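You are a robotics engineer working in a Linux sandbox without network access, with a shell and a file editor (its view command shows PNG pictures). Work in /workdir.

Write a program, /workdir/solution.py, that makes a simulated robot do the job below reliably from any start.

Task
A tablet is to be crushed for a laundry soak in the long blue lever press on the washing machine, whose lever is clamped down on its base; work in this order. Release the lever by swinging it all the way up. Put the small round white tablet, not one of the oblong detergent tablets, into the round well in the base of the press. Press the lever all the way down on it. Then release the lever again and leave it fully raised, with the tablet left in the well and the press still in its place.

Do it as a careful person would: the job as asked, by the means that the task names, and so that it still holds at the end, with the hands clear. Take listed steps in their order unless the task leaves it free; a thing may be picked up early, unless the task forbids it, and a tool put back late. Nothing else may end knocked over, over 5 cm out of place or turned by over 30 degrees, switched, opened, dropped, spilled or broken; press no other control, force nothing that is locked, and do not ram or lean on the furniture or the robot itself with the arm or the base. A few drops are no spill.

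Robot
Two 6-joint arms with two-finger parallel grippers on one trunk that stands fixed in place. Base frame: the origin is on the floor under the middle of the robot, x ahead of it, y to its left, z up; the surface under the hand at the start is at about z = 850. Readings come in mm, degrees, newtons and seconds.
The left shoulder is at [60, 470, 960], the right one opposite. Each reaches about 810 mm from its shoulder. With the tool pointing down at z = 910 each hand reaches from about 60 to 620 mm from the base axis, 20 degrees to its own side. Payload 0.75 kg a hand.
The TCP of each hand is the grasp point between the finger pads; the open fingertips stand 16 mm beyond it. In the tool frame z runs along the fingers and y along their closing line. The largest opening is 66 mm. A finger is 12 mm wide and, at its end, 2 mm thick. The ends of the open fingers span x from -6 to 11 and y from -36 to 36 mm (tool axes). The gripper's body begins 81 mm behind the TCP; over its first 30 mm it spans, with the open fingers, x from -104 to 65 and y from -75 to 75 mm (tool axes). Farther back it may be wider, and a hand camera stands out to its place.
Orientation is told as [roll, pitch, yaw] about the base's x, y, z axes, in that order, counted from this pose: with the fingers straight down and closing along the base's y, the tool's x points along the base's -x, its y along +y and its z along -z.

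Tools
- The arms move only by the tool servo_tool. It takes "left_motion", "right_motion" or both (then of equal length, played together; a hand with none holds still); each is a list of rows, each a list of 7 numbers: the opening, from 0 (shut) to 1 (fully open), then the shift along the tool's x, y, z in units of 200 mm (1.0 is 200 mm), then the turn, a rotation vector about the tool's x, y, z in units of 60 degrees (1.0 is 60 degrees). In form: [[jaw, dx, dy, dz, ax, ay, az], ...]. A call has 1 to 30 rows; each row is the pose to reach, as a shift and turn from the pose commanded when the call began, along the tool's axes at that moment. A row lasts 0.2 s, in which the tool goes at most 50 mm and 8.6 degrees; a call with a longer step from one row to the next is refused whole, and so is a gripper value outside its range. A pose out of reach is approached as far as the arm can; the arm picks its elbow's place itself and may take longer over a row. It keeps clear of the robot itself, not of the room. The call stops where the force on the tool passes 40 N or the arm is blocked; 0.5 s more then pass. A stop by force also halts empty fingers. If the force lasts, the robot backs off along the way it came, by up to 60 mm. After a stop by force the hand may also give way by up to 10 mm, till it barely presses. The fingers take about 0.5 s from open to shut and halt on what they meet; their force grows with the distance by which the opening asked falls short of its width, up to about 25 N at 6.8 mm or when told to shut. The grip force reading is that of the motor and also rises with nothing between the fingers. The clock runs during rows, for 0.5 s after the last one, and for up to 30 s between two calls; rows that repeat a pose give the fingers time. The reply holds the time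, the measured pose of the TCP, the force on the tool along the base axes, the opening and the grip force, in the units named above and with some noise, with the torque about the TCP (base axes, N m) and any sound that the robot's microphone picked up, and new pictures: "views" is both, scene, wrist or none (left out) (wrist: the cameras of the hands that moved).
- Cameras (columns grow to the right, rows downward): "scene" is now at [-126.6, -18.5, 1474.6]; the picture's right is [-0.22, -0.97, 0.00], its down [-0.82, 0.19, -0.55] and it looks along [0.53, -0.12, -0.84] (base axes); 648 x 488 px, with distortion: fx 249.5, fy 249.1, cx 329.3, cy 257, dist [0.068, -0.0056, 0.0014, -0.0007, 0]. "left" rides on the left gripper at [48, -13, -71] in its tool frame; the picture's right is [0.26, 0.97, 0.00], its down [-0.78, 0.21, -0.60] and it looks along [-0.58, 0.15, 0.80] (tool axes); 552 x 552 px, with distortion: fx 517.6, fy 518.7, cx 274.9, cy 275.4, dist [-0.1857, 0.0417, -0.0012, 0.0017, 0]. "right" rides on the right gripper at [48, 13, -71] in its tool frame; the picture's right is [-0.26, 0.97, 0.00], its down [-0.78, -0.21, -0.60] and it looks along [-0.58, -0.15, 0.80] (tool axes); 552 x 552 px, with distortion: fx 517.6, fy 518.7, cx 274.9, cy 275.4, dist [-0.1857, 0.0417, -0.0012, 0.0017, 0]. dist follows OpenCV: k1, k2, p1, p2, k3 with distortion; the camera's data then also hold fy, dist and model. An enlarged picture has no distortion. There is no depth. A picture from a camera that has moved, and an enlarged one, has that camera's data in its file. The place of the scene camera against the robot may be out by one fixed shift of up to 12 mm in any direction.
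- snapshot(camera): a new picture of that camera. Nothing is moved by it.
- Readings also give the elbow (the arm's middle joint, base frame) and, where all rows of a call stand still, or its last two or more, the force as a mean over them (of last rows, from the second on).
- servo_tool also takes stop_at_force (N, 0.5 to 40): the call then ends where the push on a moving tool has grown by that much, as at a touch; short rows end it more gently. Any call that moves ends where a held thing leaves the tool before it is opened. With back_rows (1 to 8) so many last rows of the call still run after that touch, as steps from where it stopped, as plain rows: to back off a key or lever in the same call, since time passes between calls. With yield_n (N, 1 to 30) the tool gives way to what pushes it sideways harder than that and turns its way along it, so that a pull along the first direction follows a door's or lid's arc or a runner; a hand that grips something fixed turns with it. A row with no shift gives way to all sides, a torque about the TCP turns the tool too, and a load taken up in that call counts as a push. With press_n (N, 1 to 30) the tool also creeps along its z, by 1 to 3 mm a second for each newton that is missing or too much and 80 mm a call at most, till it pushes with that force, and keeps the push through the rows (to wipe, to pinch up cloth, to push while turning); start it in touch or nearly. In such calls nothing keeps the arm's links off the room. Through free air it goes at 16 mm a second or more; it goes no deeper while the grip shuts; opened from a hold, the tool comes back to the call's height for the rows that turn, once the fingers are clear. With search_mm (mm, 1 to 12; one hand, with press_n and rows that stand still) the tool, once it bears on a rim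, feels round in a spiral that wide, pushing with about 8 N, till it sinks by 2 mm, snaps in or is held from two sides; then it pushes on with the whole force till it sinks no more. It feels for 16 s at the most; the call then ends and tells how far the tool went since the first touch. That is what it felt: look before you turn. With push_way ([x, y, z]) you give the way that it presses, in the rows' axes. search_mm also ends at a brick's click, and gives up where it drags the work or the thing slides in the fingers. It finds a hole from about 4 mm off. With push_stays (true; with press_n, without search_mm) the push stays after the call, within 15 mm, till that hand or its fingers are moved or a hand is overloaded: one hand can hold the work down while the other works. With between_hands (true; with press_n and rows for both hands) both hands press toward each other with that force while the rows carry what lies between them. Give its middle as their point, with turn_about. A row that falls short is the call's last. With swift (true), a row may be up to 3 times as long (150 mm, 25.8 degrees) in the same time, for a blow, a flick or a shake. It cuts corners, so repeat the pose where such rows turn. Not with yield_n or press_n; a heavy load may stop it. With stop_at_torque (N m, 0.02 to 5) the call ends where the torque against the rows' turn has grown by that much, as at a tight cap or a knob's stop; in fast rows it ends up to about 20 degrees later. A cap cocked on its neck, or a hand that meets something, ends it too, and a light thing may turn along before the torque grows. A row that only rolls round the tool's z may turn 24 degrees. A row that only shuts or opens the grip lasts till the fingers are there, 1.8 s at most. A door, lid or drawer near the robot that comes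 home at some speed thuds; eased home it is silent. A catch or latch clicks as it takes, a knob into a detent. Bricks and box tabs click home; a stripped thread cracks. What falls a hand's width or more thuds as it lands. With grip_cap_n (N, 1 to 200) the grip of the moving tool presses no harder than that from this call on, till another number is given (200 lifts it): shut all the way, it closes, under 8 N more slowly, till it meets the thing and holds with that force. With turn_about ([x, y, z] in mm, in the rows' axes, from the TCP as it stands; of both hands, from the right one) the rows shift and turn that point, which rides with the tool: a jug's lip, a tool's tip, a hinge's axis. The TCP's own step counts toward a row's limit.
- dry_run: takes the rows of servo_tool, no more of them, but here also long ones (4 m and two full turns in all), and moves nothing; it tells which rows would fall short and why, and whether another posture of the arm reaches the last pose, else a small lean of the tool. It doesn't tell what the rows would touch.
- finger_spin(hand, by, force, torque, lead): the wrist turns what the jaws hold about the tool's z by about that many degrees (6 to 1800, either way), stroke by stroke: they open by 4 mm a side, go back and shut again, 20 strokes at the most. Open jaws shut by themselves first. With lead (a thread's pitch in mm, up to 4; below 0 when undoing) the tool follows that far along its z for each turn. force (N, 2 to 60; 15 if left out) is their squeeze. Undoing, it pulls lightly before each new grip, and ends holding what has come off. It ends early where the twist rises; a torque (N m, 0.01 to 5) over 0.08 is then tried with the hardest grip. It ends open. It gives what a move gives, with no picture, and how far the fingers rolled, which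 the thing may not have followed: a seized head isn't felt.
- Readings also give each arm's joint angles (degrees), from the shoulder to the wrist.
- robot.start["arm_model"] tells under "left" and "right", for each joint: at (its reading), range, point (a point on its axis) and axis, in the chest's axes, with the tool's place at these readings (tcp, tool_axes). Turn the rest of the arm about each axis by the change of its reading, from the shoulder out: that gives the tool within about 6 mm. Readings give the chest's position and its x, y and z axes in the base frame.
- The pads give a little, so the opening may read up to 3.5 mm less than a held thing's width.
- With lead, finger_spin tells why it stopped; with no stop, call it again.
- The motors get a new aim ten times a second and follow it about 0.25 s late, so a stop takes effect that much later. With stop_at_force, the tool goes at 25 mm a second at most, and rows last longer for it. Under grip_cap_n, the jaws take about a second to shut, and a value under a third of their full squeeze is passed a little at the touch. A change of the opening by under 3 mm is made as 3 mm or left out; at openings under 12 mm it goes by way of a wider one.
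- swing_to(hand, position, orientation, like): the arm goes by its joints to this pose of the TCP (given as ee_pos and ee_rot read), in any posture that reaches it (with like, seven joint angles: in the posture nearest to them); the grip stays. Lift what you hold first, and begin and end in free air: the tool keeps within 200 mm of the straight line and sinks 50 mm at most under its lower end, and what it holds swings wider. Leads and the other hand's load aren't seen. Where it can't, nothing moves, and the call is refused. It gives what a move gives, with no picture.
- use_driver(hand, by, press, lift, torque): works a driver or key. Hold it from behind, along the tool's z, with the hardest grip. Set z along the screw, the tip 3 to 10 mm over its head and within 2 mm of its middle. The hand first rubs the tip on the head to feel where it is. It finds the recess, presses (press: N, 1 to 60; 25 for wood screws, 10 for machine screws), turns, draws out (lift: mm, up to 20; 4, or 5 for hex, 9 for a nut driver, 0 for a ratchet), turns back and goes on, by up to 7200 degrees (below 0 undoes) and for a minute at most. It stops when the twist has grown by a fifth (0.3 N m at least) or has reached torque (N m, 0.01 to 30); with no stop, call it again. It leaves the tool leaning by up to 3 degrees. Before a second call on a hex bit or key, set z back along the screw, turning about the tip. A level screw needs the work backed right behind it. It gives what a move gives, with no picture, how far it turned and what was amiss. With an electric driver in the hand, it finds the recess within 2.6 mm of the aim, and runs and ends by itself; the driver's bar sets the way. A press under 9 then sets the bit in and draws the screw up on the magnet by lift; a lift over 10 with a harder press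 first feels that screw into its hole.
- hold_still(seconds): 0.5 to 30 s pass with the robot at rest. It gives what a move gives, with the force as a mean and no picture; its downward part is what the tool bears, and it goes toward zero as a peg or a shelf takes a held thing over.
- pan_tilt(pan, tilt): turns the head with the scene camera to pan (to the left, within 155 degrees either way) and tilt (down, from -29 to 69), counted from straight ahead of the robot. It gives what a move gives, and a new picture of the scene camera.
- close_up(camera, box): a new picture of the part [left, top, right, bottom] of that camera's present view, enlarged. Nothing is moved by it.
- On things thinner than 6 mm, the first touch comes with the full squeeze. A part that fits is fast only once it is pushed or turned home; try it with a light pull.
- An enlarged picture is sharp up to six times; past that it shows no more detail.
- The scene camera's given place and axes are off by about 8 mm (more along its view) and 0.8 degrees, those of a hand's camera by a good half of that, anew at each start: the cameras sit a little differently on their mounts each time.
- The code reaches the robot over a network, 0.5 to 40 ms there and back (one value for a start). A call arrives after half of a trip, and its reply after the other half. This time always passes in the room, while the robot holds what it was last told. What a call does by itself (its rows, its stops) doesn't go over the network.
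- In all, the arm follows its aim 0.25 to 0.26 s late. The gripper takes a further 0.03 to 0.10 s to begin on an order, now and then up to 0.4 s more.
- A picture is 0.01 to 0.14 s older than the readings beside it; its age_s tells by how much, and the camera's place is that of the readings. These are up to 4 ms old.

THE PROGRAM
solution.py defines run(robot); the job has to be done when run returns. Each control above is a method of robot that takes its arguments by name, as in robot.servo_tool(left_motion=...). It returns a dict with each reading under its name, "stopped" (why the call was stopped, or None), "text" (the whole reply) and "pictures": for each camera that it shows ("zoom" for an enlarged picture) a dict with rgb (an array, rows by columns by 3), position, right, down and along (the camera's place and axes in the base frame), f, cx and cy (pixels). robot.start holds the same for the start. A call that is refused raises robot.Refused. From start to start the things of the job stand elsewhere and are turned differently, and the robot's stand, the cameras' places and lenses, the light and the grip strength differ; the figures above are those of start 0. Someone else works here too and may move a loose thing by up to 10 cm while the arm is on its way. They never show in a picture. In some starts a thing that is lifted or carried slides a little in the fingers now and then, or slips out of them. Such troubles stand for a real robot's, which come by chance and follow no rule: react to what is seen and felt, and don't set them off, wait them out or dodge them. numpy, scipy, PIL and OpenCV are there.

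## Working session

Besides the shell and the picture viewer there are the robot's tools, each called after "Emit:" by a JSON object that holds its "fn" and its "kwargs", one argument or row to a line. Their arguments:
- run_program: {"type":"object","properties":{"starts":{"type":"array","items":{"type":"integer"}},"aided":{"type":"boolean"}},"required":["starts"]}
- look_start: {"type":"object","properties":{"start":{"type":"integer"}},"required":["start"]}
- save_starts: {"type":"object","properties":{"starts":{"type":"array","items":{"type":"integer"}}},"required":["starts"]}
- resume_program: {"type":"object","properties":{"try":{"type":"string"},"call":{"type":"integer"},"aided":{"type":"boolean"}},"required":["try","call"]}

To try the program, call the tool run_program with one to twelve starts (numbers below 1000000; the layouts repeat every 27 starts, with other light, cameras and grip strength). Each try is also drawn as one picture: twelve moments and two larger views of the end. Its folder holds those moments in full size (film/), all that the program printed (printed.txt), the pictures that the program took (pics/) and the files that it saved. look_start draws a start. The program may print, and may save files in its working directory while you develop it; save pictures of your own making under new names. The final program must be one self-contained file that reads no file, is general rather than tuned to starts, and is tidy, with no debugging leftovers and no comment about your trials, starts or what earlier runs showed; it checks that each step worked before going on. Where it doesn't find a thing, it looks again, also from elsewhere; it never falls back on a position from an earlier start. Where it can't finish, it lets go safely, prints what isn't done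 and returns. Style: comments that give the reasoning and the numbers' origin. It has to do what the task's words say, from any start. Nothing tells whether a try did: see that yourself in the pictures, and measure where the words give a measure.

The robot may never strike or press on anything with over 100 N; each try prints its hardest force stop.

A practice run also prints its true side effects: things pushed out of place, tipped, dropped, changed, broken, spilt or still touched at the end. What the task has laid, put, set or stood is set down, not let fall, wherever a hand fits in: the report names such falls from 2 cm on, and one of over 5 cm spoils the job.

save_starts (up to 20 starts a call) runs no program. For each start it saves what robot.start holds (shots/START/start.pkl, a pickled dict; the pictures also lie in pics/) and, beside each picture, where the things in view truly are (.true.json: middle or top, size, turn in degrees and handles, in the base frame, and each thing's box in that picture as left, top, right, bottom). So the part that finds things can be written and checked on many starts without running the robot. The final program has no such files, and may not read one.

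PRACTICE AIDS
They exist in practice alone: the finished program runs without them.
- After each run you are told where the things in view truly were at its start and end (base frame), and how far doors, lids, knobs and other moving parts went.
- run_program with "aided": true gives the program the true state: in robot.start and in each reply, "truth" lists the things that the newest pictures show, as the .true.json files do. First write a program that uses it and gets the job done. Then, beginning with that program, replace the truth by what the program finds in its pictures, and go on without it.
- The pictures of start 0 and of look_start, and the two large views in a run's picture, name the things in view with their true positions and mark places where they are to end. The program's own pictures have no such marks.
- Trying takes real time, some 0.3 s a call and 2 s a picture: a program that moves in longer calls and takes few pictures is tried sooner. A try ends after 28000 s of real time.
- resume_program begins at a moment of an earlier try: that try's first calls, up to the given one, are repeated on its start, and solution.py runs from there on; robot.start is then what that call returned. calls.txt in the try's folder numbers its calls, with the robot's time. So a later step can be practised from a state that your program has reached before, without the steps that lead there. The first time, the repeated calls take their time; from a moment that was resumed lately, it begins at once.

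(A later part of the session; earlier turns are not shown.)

```bash
cd /workdir/dev; cat p3_press.py p4_lever.py
```

```text
# ------------------------------------------------------------------ the press
# Its frame: origin on the machine's top under the middle of the base, x toward
# the hinge, z up. The sizes come from edge fits to pictures from all sides.

HINGE = np.array([80.0, 0.0, 36.0])
WELL = np.array([30.0, 0.0, 13.0])          # middle of the well's floor
RIM_RADIUS, RIM_Z = 27.3, 19.0              # outer top edge of the steel ring
LEVER_TRAVEL = 100.0                        # from clamped down to its upper stop
LEVER = 1                                   # its place in press_parts


def press_parts(angle):
    """Base, lever and the two cheeks as rounded boxes: middle, half sizes, rounding, axes."""
    flat, swung = np.eye(3), turn(y=angle)
    return [(np.array([0, 0, 5.0]), np.array([100, 37.5, 5.0]), 3.5, flat),
            (HINGE + swung @ [-90, 0, 1.0], np.array([100.3, 15, 5.2]), 3.5, swung),
            (np.array([78, 22.4, 26.0]), np.array([17.5, 3.7, 18]), 2.0, flat),
            (np.array([78, -22.4, 26.0]), np.array([17.5, 3.7, 18]), 2.0, flat)]


def crosses(eye, points, part):
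    """Whether the lines of sight through these points meet a box."""
    middle, half, _, axes = part
    start, ways = (eye - middle) @ axes, (points - eye) @ axes + 1e-9
    a, b = (-half - start) / ways, (half - start) / ways
    return np.minimum(a, b).max(axis=1) < np.maximum(a, b).min(axis=1)


def contour_marks(eye, parts):
    """Marks, 4 mm apart, on the box edges that bound each part as seen from `eye`: part, edge's axis, place."""
    marks = []
    for index, (middle, half, rounding, axes) in enumerate(parts):
        local, core = (eye - middle) @ axes, half - rounding
        for axis in range(3):
            i, j = (axis + 1) % 3, (axis + 2) % 3
            count = max(1, int(core[axis] / 2))
            for si, sj in ((-1, -1), (-1, 1), (1, -1), (1, 1)):
                if (si * local[i] > core[i]) != (sj * local[j] > core[j]):
                    place = np.zeros((count, 3))
                    place[:, i], place[:, j], place[:, axis] = si, sj, (2 * np.arange(count) + 1) / count - 1
                    marks += [(index, axis, *p) for p in place]
    return np.array(marks)


def contour(eye, parts, marks):
    """The points where lines of sight graze the rounded edges at these marks, and the outward normals."""
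    index, axis = marks[:, :2].astype(int).T
    middle, half, rounding, axes = (np.array(column)[index] for column in zip(*parts))
    core = middle + np.einsum("nij,nj->ni", axes, marks[:, 2:] * (half - rounding[:, None]))
    normals = unit(np.cross(axes[np.arange(len(axis)), :, axis], core - eye))
    normals *= np.sign((normals * (core - middle)).sum(axis=1))[:, None]
    return core + rounding[:, None] * normals, normals


def balanced(rgb):
    """The picture with its colour cast taken out, by its light grey parts."""
    rgb = rgb.astype(float)
    high, low = rgb.max(axis=2), rgb.min(axis=2)
    grey = (high > 110) & (high < 250) & (high - low < 0.2 * high)
    if grey.sum() < 500:
        return rgb
    cast = np.median(rgb[grey], axis=0)
    return rgb * cast.mean() / cast


def blueness(rgb):
    rgb = balanced(rgb)
    return gaussian_filter(rgb[..., 2] - rgb[..., 0], 1)


class PressEdges:
    """The edges of the press that one picture shows: its outline, and the far half of the well's rim."""

    def __init__(self, camera, angle, blue, hidden, reach):
        eye, parts = camera.position, press_parts(angle)
        marks = contour_marks(eye, parts)
        points, outward = contour(eye, parts, marks)
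        free = np.ones(len(marks), bool)
        for index, part in enumerate(parts):
            free &= (marks[:, 0] == index) | ~crosses(eye, points + 1.5 * outward, part)
        around = np.radians(np.arange(0, 360, 8))
        spokes = np.column_stack([np.cos(around), np.sin(around), 0 * around])
        rim = [WELL[0], 0, RIM_Z] + RIM_RADIUS * spokes
        far = ((rim - eye) * spokes).sum(axis=1) > 0
        for part in parts[1:]:
            far &= ~crosses(eye, rim + 1.5 * spokes, part) & ~crosses(eye, rim - 1.5 * spokes, part)
        across = unit(np.cross(np.cross(UP, spokes), rim - eye))
        inward = -across * np.sign((across * spokes).sum(axis=1))[:, None]     # from blue to steel
        self.marks, self.rim = marks[free], rim[far]
        points, outward = np.vstack([points[free], rim[far]]), np.vstack([outward[free], inward[far]])
        pixels = camera.project(points)
        self.normals = unit(camera.project(points + 0.5 * outward) - pixels)
        self.expected = (sample(hidden, pixels) == 0) & ((points - eye) @ camera.axes[:, 2] > 20)

        def blue_to_other(inside, outside):
            return ((sample(blue, inside) > 22) & (sample(blue, outside) < 28)
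                    & (sample(hidden, inside) == 0) & (sample(hidden, outside) == 0))

        self.found, self.edges = find_steps(-blue, pixels, self.normals, reach, 5, blue_to_other)
        self.found &= self.expected
        self.on_lever = np.r_[self.marks[:, 0] == LEVER, np.zeros(len(self.rim), bool)]

    def misfit(self, camera, angle):
        """Pixels from each edge of the model to the one found; 0 where none was."""
        points = np.vstack([contour(camera.position, press_parts(angle), self.marks)[0], self.rim])
        return np.where(self.found, ((camera.project(points) - self.edges) * self.normals).sum(axis=1), 0)


class World:
    """A Kalman estimate of the press's place and of the errors of the robot's own readings.

    Every look at the press refines both, so a hand that has looked at it from
    close by knows its fingertips against the press to about a millimetre.
    """

    PRESS, SCENE = slice(0, 3), slice(3, 9)                 # x, y, heading; shift and turn of the scene camera
    OFFSETS = {"left": slice(9, 15), "right": slice(15, 21)}
    # What the robot's data sheet allows the scene camera, and joint offsets
    # that give the hands its few millimetres and 2 to 6 degrees.
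    SPREAD = np.array([30, 30, 10] + [10, 10, 10, 0.8, 0.8, 0.8] + [0.7, 0.7, 1.0, 2.5, 2.5, 3.0] * 2)
    # What constant offsets leave unexplained in a single look.
    LOOK_SPREAD = np.array([0.7, 0.7, 0.7, 0.3, 0.3, 0.3])

    def __init__(self, robot, arms):
        self.robot, self.arms = robot, arms
        self.state = np.zeros(21)
        self.covariance = np.diag(self.SPREAD ** 2)
        self.angle = 0.0

    def frame(self, state=None):
        x, y, heading = (self.state if state is None else state)[self.PRESS]
        return np.array([x, y, TOP_Z]), turn(z=heading)

    def place(self, point):
        """A point of the press in the base frame."""
        origin, rot = self.frame()
        return origin + rot @ point

    def scene_camera(self, picture, state=None):
        return Camera(picture).nudged((self.state if state is None else state)[self.SCENE])

    def loosen(self, shift, heading):
        """Allow for the press having moved since the last look."""
        self.covariance[self.PRESS, self.PRESS] += np.diag([shift ** 2, shift ** 2, heading ** 2])

    def update(self, picture, arm=None, angle_spread=1.0, reaches=(40, 24, 12, 6, 4)):
        """Fit the press in a hand's picture, or with no arm in a scene picture. False if it doesn't fit."""
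        blue = blueness(picture["rgb"])
        hidden = arm.finger_mask(blue.shape) if arm else np.zeros(blue.shape)
        prior = np.r_[self.state, np.zeros(6), self.angle]
        covariance = np.diag(np.r_[np.zeros(21), self.LOOK_SPREAD * (1 if arm else 0.1), angle_spread] ** 2)
        covariance[:21, :21] = self.covariance
        root = np.linalg.cholesky(covariance)
        about = arm.pose[0] if arm else None

        def unpack(z):
            s = prior + root @ z
            camera = arm.camera(picture, s[self.OFFSETS[arm.side]]) if arm else self.scene_camera(picture, s)
            return camera.nudged(s[21:27], about).within(*self.frame(s)), s[27]

        z = np.zeros(len(prior))
        for reach in reaches:
            edges = PressEdges(*unpack(z), blue, hidden, reach)
            noise = reach / 5
            for _ in range(4):                              # Gauss-Newton with Cauchy weights
                misfit = edges.misfit(*unpack(z))
                jac = np.column_stack([(edges.misfit(*unpack(z + 1e-3 * e)) - misfit) / 1e-3 for e in np.eye(len(z))])
                weight = 1 / (noise ** 2 + misfit ** 2)
                information = jac.T @ (jac * weight[:, None]) + np.eye(len(z))
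                z = z - np.linalg.solve(information, jac.T @ (weight * misfit) + z)
        fitting = edges.found & (np.abs(edges.misfit(*unpack(z))) < 1.5)
        self.debug = unpack(z), edges, fitting, z
        if fitting.sum() < max(30, 0.55 * edges.expected.sum()) or z @ z > 60:
            return False
        result = prior + root @ z
        self.state, self.angle = result[:21], result[27]
        self.covariance = (root @ np.linalg.solve(information, root.T))[:21, :21]
        for side, hand in self.arms.items():
            hand.offset = self.state[self.OFFSETS[side]]
        return True

    def zoom(self, points, margin):
        """An enlarged scene picture round these points of the room."""
        height, width = self.overview["rgb"].shape[:2]
        pixels = self.scene_camera(self.overview).project(points)
        low, high = pixels.min(axis=0) - margin, pixels.max(axis=0) + margin
        box = np.clip(np.r_[low, high], 0, [width, height, width, height])
        return self.robot.close_up(camera="scene", box=[int(v) for v in box])["pictures"]["zoom"]


# ------------------------------------------------------------------ the lever

GRIP_RADIUS = 178.0                         # the pads lie 12 mm short of the lever's end
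BASE_TOP = 11.0
STROKE, TILTS = 12.5, (58.0, 80.0)
HOLDS = {("left", "near"): (-60, 12, 50, 107, 90),
         ("right", "near"): (-80, 10, 45, 75, 90),
         ("left", "far"): (52, 27, 45, 78, -90),
         ("right", "far"): (52, 27, 45, 105, -90)}


def hold_pose(world, holder, end, back=0.0):
    x, y, tilt, heading, roll = HOLDS[holder.side, end]
    rot = world.frame()[1] @ leaning(tilt, -holder.sign * heading) @ turn(z=holder.sign * roll)
    return world.place([x, holder.sign * y, BASE_TOP]) - rot @ (FINGERTIP + [0, 0, back]), rot


def lever_axes(world, hand, angle, tilt):
    twist = hand.sign * np.interp(angle, [50, 100], [0, 25])
    return world.frame()[1] @ turn(y=angle) @ turn(x=twist) @ turn(y=-angle - tilt) @ TOOL_DOWN


def lever_pose(world, hand, angle, tilt, back=0.0):
    rot = lever_axes(world, hand, angle, tilt)
    return world.place(HINGE + turn(y=angle) @ [-GRIP_RADIUS, 0, 0]) - back * rot[:, 2], rot


def work_lever(world, hand, holder, goal, force):
    way = np.sign(goal - world.angle)
    tilts = TILTS[::int(way)]
    rot, held_at, held_q = world.frame()[1], holder.pose[0], holder.q

    def hinge():
        return world.place(HINGE) + (holder.pose[0] - held_at) * [1, 1, 0]

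    def grip():
        x, y, z = (hand.pose[0] - hinge()) @ rot
        return np.degrees(np.arctan2(z, -x)), np.hypot(x, z), y

    def move(stations, forces):
        q, commands, holds = hand.q, [], []
        lag = np.zeros(6)
        for k, ((angle, tilt), push) in enumerate(zip(stations, forces)):
            swung = rot @ turn(y=angle)
            ahead, miss = hand.joints_for(centre + swung @ [-radius, aside, 0], lever_axes(world, hand, angle, tilt), q)
            if k:
                lag = np.clip(10 * (ahead - q), -DRAG, DRAG)
            q = ahead
            push = way * push * swung[:, 2]
            commands.append(q + SAG + lag + hand.strain(q, push))
            down = np.clip(1.25 * force + 4, 25, 40)
            strain = holder.strain(held_q, -down * UP - 0.45 * push * [1, 1, 0], FINGERTIP)
            holds.append(held_q + SAG + strain - 0.7 * np.clip(strain, -DRAG, DRAG))
        ok = play({hand: commands[1:] + commands[-1:], holder: holds[1:] + holds[-1:]})
        print(f'f={forces[-1]:.1f} aim={np.round(stations[-1],1)} at={np.round(grip(),1)} |F|={np.linalg.norm(hand.force):.0f} {hand.force} w={hand.width} e={q-hand.q}| H {holder.pose[0]-held_at} {holder.force}')
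        return ok

    tilt = tilts[0]
    centre, (first, radius, aside) = hinge(), grip()
    move([(first, tilt)] * 6, [0] * 6)
    while True:
        centre, (first, radius, aside) = hinge(), grip()
        aside *= 0.5
        angle = first
        move([(first, tilt)] * 5, np.linspace(0, 0.8 * force, 5))
        while way * (angle - first) < STROKE - 1:
            near = way * (goal - angle) < 4
            step = 2.0 if near else min(3.2, STROKE - way * (angle - first) + 0.5)
            angles = angle + way * np.linspace(0, step, 4)
            tilt_of = tilts[0] + (tilts[1] - tilts[0]) * way * (angles - first) / STROKE
            if not move(list(zip(angles, tilt_of)), [force] * 4) or hand.width < 20:
                return force
            tilt, moved = tilt_of[-1], way * (grip()[0] - angle)
            angle = grip()[0]
            if near and moved < 0.6 or way * (angle - goal) > 5 or force > 42:
                move([(angle, tilt)] * 5, np.linspace(force, 0, 5))
                return force
            force += np.clip(0.9 * (step - moved), -3, 3)
        move([(angle, tilt)] * 4, np.linspace(0.8 * force, 0, 4))
        centre, (angle, radius, aside) = hinge(), grip()
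        move([(angle, t) for t in np.linspace(tilt, tilts[0], 7)], [0] * 7)
        tilt = tilts[0]
```

```bash
cd /workdir/dev; cat e13.py dbg.py mk.sh off.py coll.py; cat e14.py
```

```text
PARK=np.array([25,-10,85,0,75,40.])
def take_hold(W,h,end):
    p,R=hold_pose(W,h,end,90)
    q,m=min((h.joints_for(p+[0,0,80],R,np.array([40,30,70,j4,60,j6])) for j4 in(30,) for j6 in(-90,0,90)),key=lambda r:r[1]);print('holder q',q,m)
    h.opening=66;h.travel(q)
    h.go(p,R)
    W.loosen(3,1)
    ok=W.update(h.snapshot(),h,angle_spread=3);dbg_fit(W,'viewH',ok)
    p,R=hold_pose(W,h,end,40)
    h.go(p,R);h.settle(p,R,2)
    ok=W.update(h.snapshot(),h);dbg_fit(W,'preH',ok)
    h.opening=0
    p,R=hold_pose(W,h,end,10)
    h.go(p,R,step=10);h.settle(p,R)
    p,R=hold_pose(W,h,end,-1)
    h.go(p,R,step=4);rep(h,'touch',goal=p)
    h.send([h.q+SAG+h.strain(h.q,-12*UP,FINGERTIP)]*2);rep(h,'hold',goal=p)
def take_lever(W,a,t):
    p,R=lever_pose(W,a,W.angle,t,50)
    a.go(p,R);a.settle(p,R,2)
    W.angle0=W.angle
    ok=W.update(a.snapshot(),a);dbg_fit(W,'pre',ok)
    a.opening=46
    p,R=lever_pose(W,a,W.angle,t);a.go(p,R,step=10);a.settle(p,R,1.5);rep(a,'at',goal=p)
    a.jaws(0)
def let_go(W,a,h):
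    a.jaws(50,views='wrist');rep(a,'open')
    p,R=a.pose;a.go(p-60*R[:,2],R)
    h.send([h.q+SAG]*3);p,R=h.pose;h.go(p-90*R[:,2],R)
def scene(W,tag):
    ok=W.update(W.zoom([W.place([x,y,z]) for x in(-130,140) for y in(-60,60) for z in(0,230 if W.angle>20 else 45)],10),angle_spread=10);dbg_fit(W,tag,ok)
def run(robot):
    arms={s:Arm(robot,s) for s in('left','right')};W=World(robot,arms)
    W.overview=robot.pan_tilt(pan=0,tilt=45)['pictures']['scene']
    for s,a in arms.items():
        a.swing(PARK);print(a.find_mount([robot.start['pictures'][s],a.snapshot()]))
    T={t['name']:t for t in robot.start['truth'] if 'centre' in t}
    W.state[:3]=T['pill crusher']['centre'][:2]+[0]
    scene(W,'scene')
    a=arms['right'];h=arms['left']
    R=turn(y=-5)@TOOL_DOWN
    a.travel(a.joints_for(W.place([-100,-20,170]),R)[0])
    ok=W.update(a.snapshot(),a);dbg_fit(W,'viewR',ok)
    take_hold(W,h,'near')
    take_lever(W,a,TILTS[0])
    f=work_lever(W,a,h,100,14)
    let_go(W,a,h)
    for x in(a,h):
        p,R=x.pose;x.go(p+[-30,x.sign*120,40],R);x.travel(PARK)
    W.angle=97;W.loosen(10,3);scene(W,'end')

import pickle
from PIL import Image
np.set_printoptions(precision=1,suppress=True,linewidth=200)
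CNT=[0]
def dbg_fit(W,tag,ok=None):
    (cam,ang),edges,fit,z=W.debug
    im=cam.picture['rgb'].copy()
    pts=np.vstack([contour(cam.position,press_parts(ang),edges.marks)[0],edges.rim])
    for (u,v),f,e in zip(cam.project(pts),fit,edges.expected):
        if abs(u)<3000 and abs(v)<3000: cv2.circle(im,(round(u),round(v)),2,(0,255,0) if f else (255,0,0) if e else (255,255,0),-1)
    CNT[0]+=1;Image.fromarray(im).save(f'fit_{CNT[0]:02d}_{tag}.png')
    print(f'FIT {tag} ok={ok} {fit.sum()}/{edges.expected.sum()} zz={z@z:.0f} ang={ang:.1f} press={W.state[:3]} L={W.state[9:15]} R={W.state[15:21]}')
def rep(a,tag,W=None,goal=None):
    p,R=a.pose
    s=f'{tag} t={a.reply["time"]} p={p}'
    if goal is not None: s+=f' err={p-goal}'
    print(s+f' lag={a.command-a.q} F={a.force} T={a.reply[a.side+"_wrist_torque"]} w={a.width} g={a.reply[a.side+"_gripper_force"]}', [l for l in a.reply['text'].split('\n') if 'sound' in l or 'heard' in l or 'click' in l] or '')
#!/bin/bash
cd /workdir/dev; cat "$@" > ../solution.py
import pickle,json,sys
exec(open('/workdir/dev/p1_geo.py').read());exec(open('/workdir/dev/p2_arm.py').read());exec(open('/workdir/dev/p3_press.py').read())
np.set_printoptions(precision=1,suppress=True,linewidth=200)
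class Fake:
    def __init__(s,n=0): s.start=pickle.load(open(f'/workdir/shots/{n}/start.pkl','rb'))
robot=Fake();arms={s:Arm(robot,s) for s in('left','right')}
exec(open('/workdir/dev/off.py').read())
from scipy.spatial import cKDTree, ConvexHull
import itertools
def surf(V,step=3.):
    V=np.array(V,float);h=ConvexHull(V);out=[]
    for s in h.simplices:
        a,b,c=V[s];n=int(max(np.linalg.norm(b-a),np.linalg.norm(c-a),np.linalg.norm(c-b))/step)+1
        for i in range(n+1):
            for j in range(n+1-i):out.append(a+(b-a)*i/n+(c-a)*j/n)
    out=np.array(out);_,k=np.unique(np.round(out/step*1.3),axis=0,return_index=True)
    return out[k]
def box(x,y,z):return list(itertools.product(x,y,z))
def hand(sign,w,step=3.):
    P={}
    for s in(1,-1):
        f1=box((-2.5,8),(0,2),(16,))+box((-6,12),(0,6.7),(-2,))
        f2=box((-6,12),(0,6.7),(-2,))+box((-30,30),(0,28),(-55,-81))
        P[f'tip{s}']=(surf(f1,step/2)+[0,w/2,0])*[1,s,1];P[f'fing{s}']=(surf(f2,step)+[0,w/2,0])*[1,s,1]
    P['rail']=surf(box((-40,33),(-75,75),(-110,-81)),step)
    P['cam']=surf(box((33,65),(-13*sign-13,-13*sign+13),(-100,-66)),step)
    P['brk']=surf(box((-117,-40),(-22,22),(-140,-93)),step)
    P['wrist']=surf(box((-30,30),(-30,30),(-230,-110)),step*1.5)
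    return P
def under(t,h): return turn(z=h)@turn(y=-t)@TOOL_DOWN
def lever_pose(th,t,sign,r=178,psi1=25):
    psi=np.interp(th,[50,100],[0,psi1])
    return HINGE+turn(y=th)@[-r,0,1],turn(*(turn(y=th)@[sign*psi,0,0]))@under(t,0)
def dedupe(P,s=3):
    _,k=np.unique(np.round(P/s),axis=0,return_index=True);return P[k]
def obstacles(hs,th0=0):
    O={}
    L=surf(box((-190,10),(-15,15),(-4,6)))
    O['lever']=dedupe(np.vstack([HINGE+L@turn(y=th).T for th in np.arange(th0,101,2)]))
    H=np.vstack(list(hand(-hs,30,4).values()));H2=np.vstack(list(hand(-hs,44,4).values()))
    S=[]
    for th in np.arange(th0,101,4):
        for t in(58,70,82):
            p,R=lever_pose(th,t,-hs);S.append(p+H@R.T)
    for th in(th0,100):
        p,R=lever_pose(th,58 if th==th0 else 80,-hs);S.append(p+H2@R.T)
    S=np.vstack(S);O['lhand']=dedupe(S[S[:,1]*hs>0])
    O['soap']=np.vstack([surf(box((-37,17),(-161,-79),(0,26))),surf(box((-19,-1),(-129,-111),(26,32)))])
    a=np.radians(np.arange(0,360,15))
    O['cup']=surf([(160+30*np.cos(x),140+30*np.sin(x),z) for x in a for z in(0,60)])
    O['button']=surf(box((-3,23),(87,113),(0,4)))
    O['cheek']=np.vstack([surf(box((60,95),(19*s,26*s),(11,45)),2) for s in(1,-1)]+[surf([(30+27.3*np.cos(x),27.3*np.sin(x),z) for x in a for z in(11,19)],2)])
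    return {k:cKDTree(v) for k,v in O.items()}
TIP=np.array([2.7,0,17])
def hold_pose(hs,X,y,t,hd,roll):
    R=leaning(t,-hs*hd)@turn(z=hs*roll)
    return np.array([X,hs*y,11])-R@TIP,R
def clear(hs,O,P,*a):
    p,R=hold_pose(hs,*a);out={}
    pts=np.vstack(list(P.values()));W=p+pts@R.T;names=np.concatenate([[k]*len(v) for k,v in P.items()])
    for k,T in O.items():
        d=T.query(W,distance_upper_bound=30)[0];i=d.argmin();out[k]=(round(min(d[i],30),1),str(names[i]))
    m=~np.char.startswith(names,'tip')&~np.char.startswith(names,'fing');i=W[m,2].argmin();out['top']=(round(W[m,2][i],1),str(names[m][i]))
    return out
PARK=np.array([25,-10,85,0,75,40.])
def scene(W,tag):
    ok=W.update(W.zoom([W.place([x,y,z]) for x in(-130,140) for y in(-60,60) for z in(0,230 if W.angle>20 else 45)],10),angle_spread=10);dbg_fit(W,tag,ok)
def run(robot):
    arms={s:Arm(robot,s) for s in('left','right')};W=World(robot,arms)
    W.overview=robot.pan_tilt(pan=0,tilt=45)['pictures']['scene']
    for s,a in arms.items():
        a.swing(PARK);a.find_mount([robot.start['pictures'][s],a.snapshot()])
    T={t['name']:t for t in robot.start['truth'] if 'centre' in t}
    W.state[:3]=T['pill crusher']['centre'][:2]+[0]
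    scene(W,'scene')
    h=arms['left']
    p,R=hold_pose(W,h,'near',90)
    q,m=h.joints_for(p+[0,0,80],R,np.array([40,30,70,30,60,0.]));h.travel(q);h.go(p,R)
    ok=W.update(h.snapshot(),h);dbg_fit(W,'viewH',ok)
    h.opening=0
    for spot,t,roll in(((-55,110,0),46,90),((-55,110,0),38,90),((-55,110,0),25,90),((-55,110,0),5,90),((-55,110,0),40,55),((-55,110,0),30,0),((-30,0,42),50,90),((-30,0,42),25,90)):
        R=leaning(t,-107)@turn(z=roll);p=W.place(spot)-R@FINGERTIP
        h.go(h.pose[0]+[0,0,40]);h.go(p+[0,0,50],R);h.go(p+[0,0,8],R);h.go(p-[0,0,3],R,step=4)
        q0=h.q.copy();p0=h.pose[0];tang=unit(np.cross(UP,p0-h.shoulder));rad=np.cross(tang,UP)
        if spot[2]>0:way=np.array([1.,0,0])
        else:way=tang
        print('SPOT',spot,t,roll,'z',(p0+h.pose[1]@FINGERTIP)[2]-850)
        for sgn in(1,-1):
          for f in(0,3,6,9,12,15,18,21,24):
            q=h.joints_for(p0+way*((h.pose[0]-p0)@way),R)[0]
            ok=h.send([q+SAG+h.strain(q,-22*UP+sgn*f*way,FINGERTIP)]*3)
            d=h.pose[0]+h.pose[1]@FINGERTIP-p0-R@FINGERTIP
            if f==0:d0=d
            print(f'  f={sgn*f} d={d@way:.1f} {d@rad:.1f} {d[2]:.1f} Ft={-h.force@tang:.1f} Fr={h.force@rad:.1f} Fz={h.force[2]:.1f}')
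            if abs((d-d0)@way)>(9 if f>0 else 99) or not ok:break
          if spot[2]==0:break
        h.send([h.q+SAG]*3);h.go(h.pose[0]+[0,0,30]);h.swing(h.q+SAG)
```

```bash
cd /workdir; ls runs | tail -8; ls runs/019_start1 runs/019_start1/film runs/019_start1/pics; cat runs/019_start1/printed.txt | cut -c1-220
```

```text
015_start0
016_start0
017_start0
017_start1
017_start2
018_start1
019_start1
020_start1
runs/019_start1:
calls.txt
film
film.png
fit_01_scene.png
fit_02_viewR.png
fit_03_viewH.png
fit_04_preH.png
fit_05_pre.png
fit_06_end.png
pics
printed.txt
solution.py

runs/019_start1/film:
00_0s.png
01_10s.png
02_16s.png
03_26s.png
04_40s.png
05_51s.png
06_57s.png
07_68s.png
08_80s.png
09_92s.png
10_99s.png
11_110s.png

runs/019_start1/pics:
000_left.json
000_left.png
000_right.json
000_right.png
000_scene.json
000_scene.png
001_scene.json
001_scene.png
003_left.json
003_left.png
005_right.json
005_right.png
006_zoom.json
006_zoom.png
009_right.json
009_right.png
013_left.json
013_left.png
017_left.json
017_left.png
031_right.json
031_right.png
082_right.json
082_right.png
092_zoom.json
092_zoom.png
True
True
FIT scene ok=True 171/171 zz=6 ang=-1.1 press=[439.7 -11.8  -0.2] L=[0. 0. 0. 0. 0. 0.] R=[0. 0. 0. 0. 0. 0.]
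FIT viewR ok=True 147/153 zz=4 ang=0.4 press=[437.7  -7.9  -0.2] L=[0. 0. 0. 0. 0. 0.] R=[-0.1 -0.3 -0.2  1.1  1.1 -2. ]
holder q [31.9 22.4 82.5 52.4 69.4 -2.5] 5.198061859802104e-05
FIT viewH ok=True 108/114 zz=1 ang=0.0 press=[437.   -6.2   0.2] L=[ 0.3 -0.1 -0.2 -1.   1.2 -1.2] R=[ 0.  -0.2 -0.3  1.1  1.1 -2.1]
FIT preH ok=True 72/101 zz=1 ang=0.3 press=[435.3  -5.4   0.2] L=[ 0.2 -0.1 -0.3 -1.   1.9 -1.2] R=[ 0.2 -0.2 -0.3  1.1  1.1 -2. ]
touch t=29.5 p=[381.6  16.7 873.3] err=[0.5 0.2 2.7] lag=[ 0.3  0.  -0.6  0.1 -0.3 -0.2] F=[-10.   10.2   5.7] T=[0.04, 0.05, -0.15] w=0.0 g=24.8 
hold t=30.4 p=[381.7  16.8 873. ] err=[0.6 0.3 2.4] lag=[-0.   0.4  0.7 -1.6 -0.1 -0.3] F=[ 6.5 -8.9 11. ] T=[-0.2, 0.16, 0.08] w=0.0 g=24.7 
FIT pre ok=True 145/207 zz=19 ang=0.1 press=[439.5  -5.4   1.3] L=[ 0.1 -0.  -0.4 -0.8  1.3 -0.6] R=[-0.1 -0.5  0.6  1.6 -0.3 -2.9]
at t=36.4 p=[341.2  -7.7 886.6] err=[-0.3 -0.1  0.2] lag=[-0.2 -0.1 -0.8 -0.2  0.1 -0.1] F=[-2.5 -6.2  3.7] T=[-0.16, -0.13, -0.43] w=46.1 g=0.0 
f=0.0 aim=[ 0. 58.] at=[  0.  178.1  -0.6] |F|=11 [ 5.3  9.4 -3.7] w=29.1 e=[ 0.   0.1 -0.1 -0.1  0.3 -0.2]| H [-0.4  0.7 -0.6] [ 3.4 -4.4 19.9]
f=11.2 aim=[ 0. 58.] at=[  0.  178.2  -0.5] |F|=15 [  1.2   2.1 -15.1] w=29.1 e=[ 0.   0.2 -0.2 -0.   0.3 -0.3]| H [-0.5  0.7 -0.5] [ 1.8 -4.2 20.9]
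f=14.0 aim=[ 3.2 63.6] at=[  1.9 178.6  -0.2] |F|=13 [  1.2   0.5 -12.5] w=29.1 e=[-0.1 -0.3  0.1 -0.6  0.2 -0.6]| H [-1.2  0.6 -0. ] [ 6.4 -5.8 21.6]
f=15.2 aim=[ 5.1 67. ] at=[  4.4 178.7   0.1] |F|=14 [  2.5   4.1 -13.6] w=29.3 e=[-0.1  0.   0.  -0.8  0.4 -0.7]| H [-1.3  0.5  0.2] [ 6.7 -6.  22.9]
f=15.9 aim=[ 7.6 71.3] at=[  6.8 178.5   0.3] |F|=13 [ -1.9  -3.4 -12.8] w=29.3 e=[-0.1  0.1 -0.1 -0.5  0.5 -0.8]| H [-1.2  0.7  0.9] [10.9 -9.6 24. ]
f=16.5 aim=[10.  75.6] at=[ 10.2 178.6  -0.3] |F|=14 [ -0.5   5.1 -13.2] w=29.4 e=[-0.   0.4 -0.2 -0.5  0.5 -0.5]| H [-1.1  0.9  0.8] [ 9.5 -8.5 22. ]
f=16.3 aim=[13.  80.9] at=[ 12.5 178.2  -1.1] |F|=16 [ -3.3 -10.5 -12.1] w=29.1 e=[-0.1  0.2 -0.1 -0.7  0.4 -0. ]| H [-1.5  1.1  0.2] [11.4 -8.2 23.8]
f=0.0 aim=[12.5 80.9] at=[ 12.4 178.   -2.1] |F|=10 [ 2.4  9.8 -1.9] w=29.1 e=[-0.1  0.3 -0.2 -0.7  0.3 -0.8]| H [-1.6  1.6 -0.1] [-0.3 -1.9 20.4]
f=0.0 aim=[12.4 58. ] at=[ 13.4 178.3  -2.2] |F|=7 [-0.6 -0.6 -7. ] w=29.4 e=[ 0.1  0.5 -0.3  0.2  0.3  0.5]| H [-1.6  1.6 -0.1] [ 0.1 -3.6 20.2]
f=13.4 aim=[13.4 58. ] at=[ 13.5 178.5  -2. ] |F|=19 [ -2.1  -9.2 -16. ] w=29.3 e=[ 0.1  0.4 -0.5 -0.   0.4  0.3]| H [-1.8  1.5 -0.1] [ 8.1 -6.7 23. ]
f=16.8 aim=[16.6 63.6] at=[ 16.5 179.   -1.7] |F|=13 [ -3.5  -1.1 -12.1] w=29.4 e=[ 0.   0.2 -0.2 -0.4  0.3 -0.2]| H [-1.7  2.1 -0.3] [-4.2  1.5 22.2]
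f=16.9 aim=[19.7 69.1] at=[ 19.8 178.8  -2. ] |F|=14 [ -2.1   5.1 -12.5] w=29.4 e=[ 0.1  0.4 -0.3 -0.3  0.5 -0.3]| H [-1.5  2.3 -0.2] [ 1.2 -0.4 20.9]
f=16.8 aim=[23.  74.9] at=[ 22.6 178.9  -1.6] |F|=12 [ -5.5   1.2 -11. ] w=29.1 e=[ 0.   0.2 -0.  -0.5  0.4  0.4]| H [-1.2  2.5 -0.3] [ 6.6 -4.1 22.7]
f=17.1 aim=[25.8 79.9] at=[ 25.1 179.2  -1.6] |F|=15 [ -7.1   5.5 -11.9] w=29.4 e=[-0.   0.1 -0.2 -0.2  0.5  0. ]| H [-0.4  2.7 -0.2] [11.2 -6.5 22.1]
f=0.0 aim=[25.1 79.9] at=[ 25.2 179.   -1.8] |F|=3 [ 2.8  0.1 -1.1] w=29.4 e=[ 0.1  0.2 -0.1 -0.1  0.5  0.3]| H [-0.4  2.7 -0.2] [ 4.7 -3.2 24.3]
f=0.0 aim=[25.2 58. ] at=[ 25.9 179.1  -1.5] |F|=9 [-1.8 -4.7 -8. ] w=29.1 e=[ 0.2  0.1  0.3 -0.4  0.1  0.8]| H [-0.3  2.8 -0.3] [ 3.4 -2.8 24.5]
f=14.2 aim=[25.9 58. ] at=[ 26.  179.2  -1.3] |F|=16 [ -7.2   1.7 -14.4] w=29.1 e=[ 0.1  0.2 -0.2 -0.2  0.2  0.3]| H [-0.4  2.8 -0.3] [10.4 -8.2 23.2]
f=17.8 aim=[29.1 63.6] at=[ 29.8 179.2  -1.3] |F|=13 [ -6.9   0.9 -11.3] w=29.3 e=[ 0.2  0.1  0.4 -0.5  0.1  0.9]| H [ 0.4  3.7 -0.3] [ 3.2 -0.3 23. ]
f=17.2 aim=[33.  70.4] at=[ 32.3 179.6  -1.8] |F|=15 [ -7.8   6.  -11.2] w=29.4 e=[ 0.1  0.3 -0.3 -0.8  0.7  0.4]| H [ 0.6  3.7 -0.2] [ 6.8 -2.7 22.5]
f=17.8 aim=[35.5 74.8] at=[ 34.6 179.5  -1.5] |F|=14 [ -8.5   4.3 -10.7] w=29.4 e=[ 0.  -0.  -0.  -0.5  0.3  0.2]| H [ 1.1  3.6 -0. ] [-2.8  4.4 21.8]
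f=18.6 aim=[37.8 78.9] at=[ 38.1 173.8  -4.1] |F|=14 [ -7.5   4.4 -10.8] w=29.8 e=[ 0.7  0.   0.1 -0.8  0.4  0.6]| H [-0.4  2.6 -0.2] [11.9 -6.8 22.9]
f=0.0 aim=[38.1 78.9] at=[ 38.1 173.7  -4.3] |F|=12 [ 7.4  9.5 -1.7] w=29.6 e=[ 0.6 -0.  -0.2 -0.6  0.3  0.2]| H [-0.6  2.7 -0.2] [ 4.1 -5.8 24.3]
f=0.0 aim=[38.1 58. ] at=[ 39.1 174.1  -3.9] |F|=7 [ 1.7 -1.8 -6.1] w=29.6 e=[ 0.2  0.3 -0.   0.2  0.5  0.6]| H [-0.6  2.8 -0.2] [ 1.4 -1.7 23.5]
f=14.7 aim=[39.1 58. ] at=[ 39.3 174.3  -3.7] |F|=34 [-14.6 -23.8 -20.2] w=29.4 e=[ 0.1  0.2 -0.1 -0.4 -0.   0.5]| H [-0.4  2.9 -0.2] [ 9.5 -4.2 23.7]
f=18.3 aim=[42.3 63.6] at=[ 41.5 173.7  -3.8] |F|=16 [-11.5  -2.6 -11.1] w=29.8 e=[ 0.2 -0.1  0.1 -0.7  0.1  0.4]| H [ 1.3  4.  -0. ] [10.8 -3.9 24.2]
f=19.1 aim=[44.7 67.8] at=[ 44.2 173.7  -3.9] |F|=14 [-9.9  2.9 -9.5] w=29.8 e=[ 0.3 -0.2  0.4 -0.7  0.1  0.6]| H [ 2.4  4.2 -0.3] [16.6 -7.  26.6]
f=19.6 aim=[47.4 72.4] at=[ 46.7 173.8  -3.9] |F|=17 [-13.6   4.8  -9. ] w=29.8 e=[ 0.3 -0.1  0.2 -0.6  0.3  0.6]| H [ 2.5  4.2 -0.3] [20.2 -8.7 27.8]
f=20.2 aim=[49.9 76.9] at=[ 49.2 174.   -3.9] |F|=16 [-13.4   4.   -8.5] w=29.8 e=[ 0.2 -0.1  0.3 -0.7  0.2  0.6]| H [ 2.6  4.2 -0.3] [14.2 -4.5 27.9]
f=20.8 aim=[52.1 80.9] at=[ 51.1 173.6  -4. ] |F|=19 [-16.5   3.8  -9. ] w=29.6 e=[ 0.2  0.1 -0.  -0.8  0.5 -0.3]| H [ 2.4  4.2 -0.4] [16.2 -8.5 27.4]
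f=0.0 aim=[51.1 80.9] at=[ 51.1 173.5  -4.4] |F|=19 [ 9.2 16.7  1.5] w=29.6 e=[ 0.4  0.3 -0.2 -0.4  0.8  0. ]| H [ 1.2  4.2 -0.4] [14.2 -9.7 30. ]
f=0.0 aim=[51.1 58. ] at=[ 52.2 174.7  -3.6] |F|=3 [ 1.5  1.4 -2.1] w=29.3 e=[ 0.   0.3 -0.5  1.   0.7  0.4]| H [ 0.7  3.9 -0.5] [11.2 -8.5 28.7]
stopped in row 5 (right hand): the force on the tool passed its limit at 40 N (the readings are from after the stop); the commanded pose is now the measured one
f=17.4 aim=[52.2 58. ] at=[ 52.4 174.8  -3.8] |F|=7 [2.2 6.  2.8] w=29.3 e=[ 0.2  0.4 -0.6 -0.2  0.4  0.2]| H [0.5 4.2 0.1] [-7.1  4.8  0.6]
f=21.7 aim=[55.4 63.6] at=[ 60.4 166.5  -8.6] |F|=20 [ -6.2  13.  -13.9] w=29.4 e=[ 1.6  0.   0.2 -0.2  0.3 -0.6]| H [-3.7  1.6 -0.4] [ 4.6  2.3 31.5]
f=18.7 aim=[63.6 78. ] at=[ 67.7 160.1  -7.7] |F|=15 [-11.6  -2.5  -8.5] w=29.6 e=[ 1.6 -0.6  0.1 -0.8  0.5 -0.9]| H [-3.8  0.5 -0.3] [ 2.2  3.5 27.9]
f=0.0 aim=[67.7 78. ] at=[ 68.1 160.3  -0.7] |F|=9 [ 3.4  6.8 -5.5] w=29.6 e=[ 0.3 -1.2 -0.  -0.3 -0.1 -0.8]| H [-2.9  1.2  0.1] [-4.7  4.7 25.7]
f=0.0 aim=[68.1 58. ] at=[ 69.  160.2  -1.9] |F|=23 [-10.4 -20.3  -2.6] w=29.4 e=[ 0.2 -0.1  0.1  0.6 -0.  -1.6]| H [-2.4  1.1 -0.2] [-3.   3.1 24. ]
f=12.6 aim=[69. 58.] at=[ 69.4 159.9  -1.6] |F|=12 [-10.3   2.5  -6.4] w=29.4 e=[ 0.1 -0.1  0.1  0.5 -0.1 -1.9]| H [-1.9  1.  -0.2] [ 5.6 -1.8 24.3]
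stopped in row 2 (left hand): the force on the tool passed its limit at 40 N (the readings are from after the stop); the commanded pose is now the measured one
f=15.7 aim=[72.2 63.6] at=[ 71.2 158.3  -5.9] |F|=18 [ -6.4 -15.8  -5.8] w=29.4 e=[ 0.2 -0.9  3.9 -8.  -4.4  4.5]| H [-3.2  1.8 -2.5] [-1.8  2.   0. ]
open t=94.9 p=[ 464.3   -7.4 1036.1] lag=[-0.2 -1.6  0.1 -0.1 -0.1  0.3] F=[1.5 1.4 2.5] T=[-0.02, 0.07, -0.07] w=50.4 g=0.0 
FIT end ok=True 145/245 zz=42 ang=57.8 press=[480.8  -4.1   9.5] L=[ 0.1 -0.  -0.4 -0.8  1.2 -0.6] R=[-0.  -0.6  0.8  1.6 -0.3 -2.8]
```

View /workdir/start0/pics/000_scene.png

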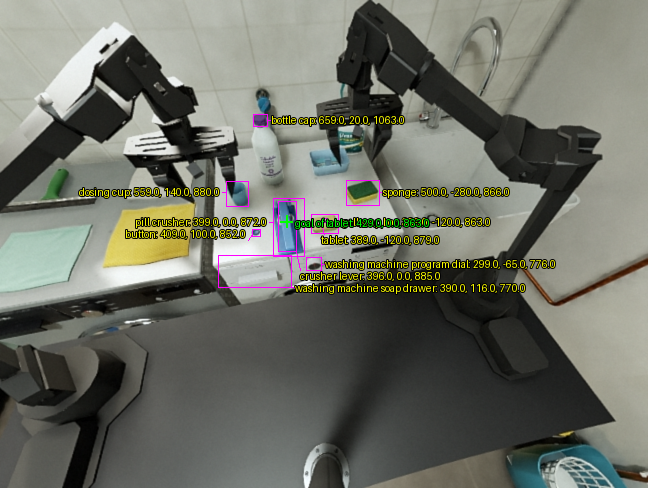

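View /workdir/runs/019_start1/film.png

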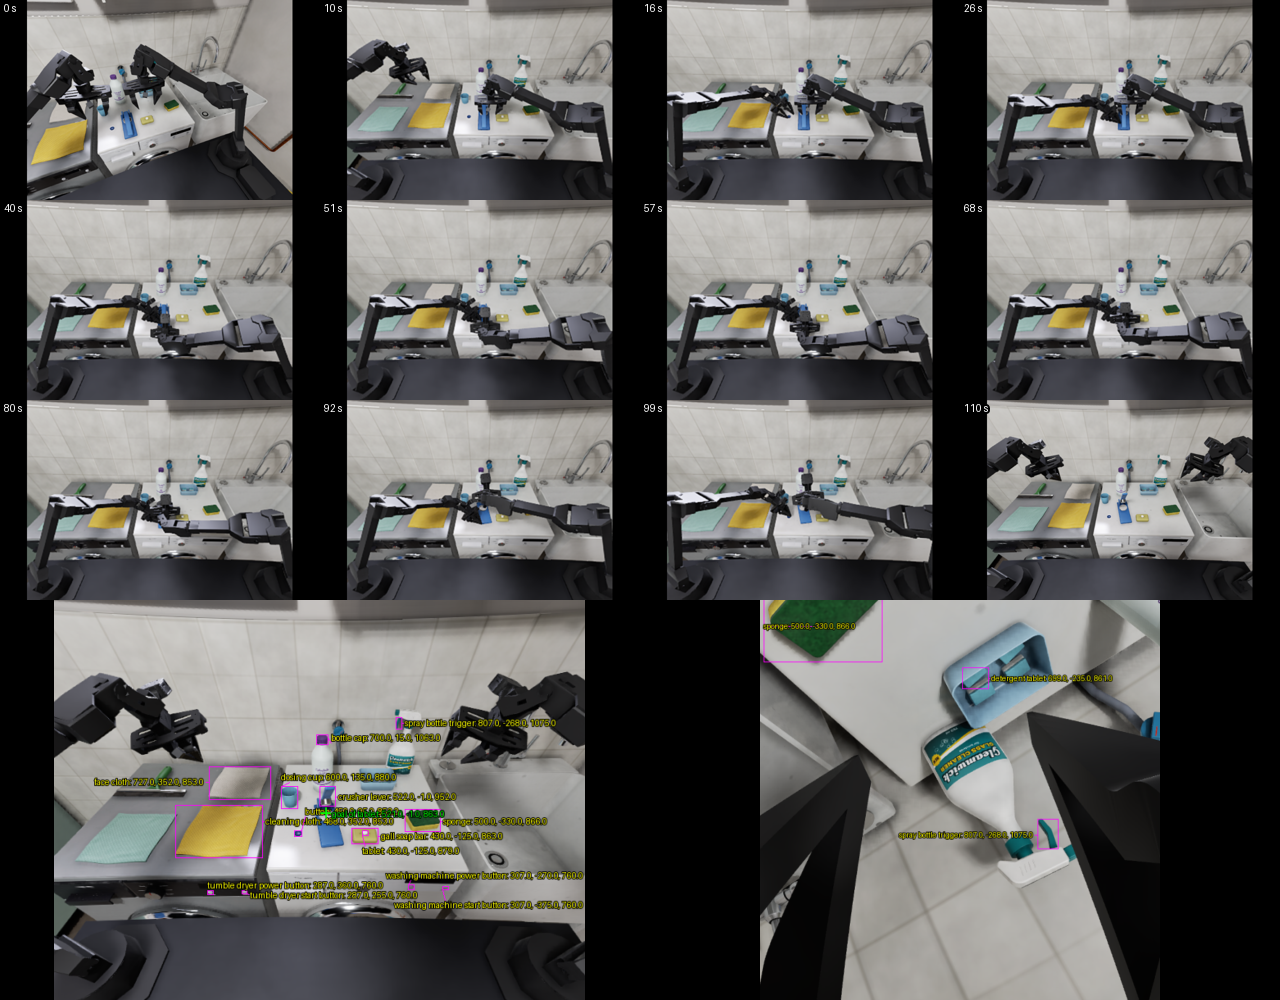

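```bash
cd /workdir; cat runs/019_start1/calls.txt | cut -c1-150 | sed -n 30,85p; python3 -c "
from PIL import Image
import glob
for f in sorted(glob.glob('runs/019_start1/film/*')): print(f, Image.open(f).size)"
```

```text
30 41.2 s servo_tool
31 42.5 s servo_tool
32 43.9 s servo_tool
33 45.2 s servo_tool
34 46.5 s servo_tool
35 47.9 s servo_tool
36 49.2 s servo_tool
37 51.1 s servo_tool
38 52.6 s servo_tool
39 54.0 s servo_tool
40 55.3 s servo_tool
41 56.6 s servo_tool
42 58.0 s servo_tool
43 59.3 s servo_tool
44 61.2 s servo_tool
45 62.7 s servo_tool
46 64.1 s servo_tool
47 65.4 s servo_tool
48 66.7 s servo_tool
49 68.1 s servo_tool
50 69.4 s servo_tool
51 71.3 s servo_tool
52 72.8 s servo_tool
53 74.2 s servo_tool
54 75.5 s servo_tool
55 76.8 s servo_tool
56 78.2 s servo_tool
57 79.5 s servo_tool
58 80.8 s servo_tool
59 82.8 s servo_tool
60 84.3 s servo_tool
61 85.9 s servo_tool
62 87.6 s servo_tool
63 88.9 s servo_tool
64 90.9 s servo_tool
65 92.4 s servo_tool
66 93.2 s servo_tool
67 94.9 s servo_tool
68 96.2 s servo_tool
69 97.3 s servo_tool
70 99.1 s servo_tool
71 101.2 s servo_tool
72 104.7 s servo_tool
73 106.9 s servo_tool
74 109.8 s servo_tool
75 109.8 s close_up
runs/019_start1/film/00_0s.png (640, 400)
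runs/019_start1/film/01_10s.png (640, 400)
runs/019_start1/film/02_16s.png (640, 400)
runs/019_start1/film/03_26s.png (640, 400)
runs/019_start1/film/04_40s.png (640, 400)
runs/019_start1/film/05_51s.png (640, 400)
runs/019_start1/film/06_57s.png (640, 400)
runs/019_start1/film/07_68s.png (640, 400)
runs/019_start1/film/08_80s.png (640, 400)
runs/019_start1/film/09_92s.png (640, 400)
runs/019_start1/film/10_99s.png (640, 400)
runs/019_start1/film/11_110s.png (640, 400)
```

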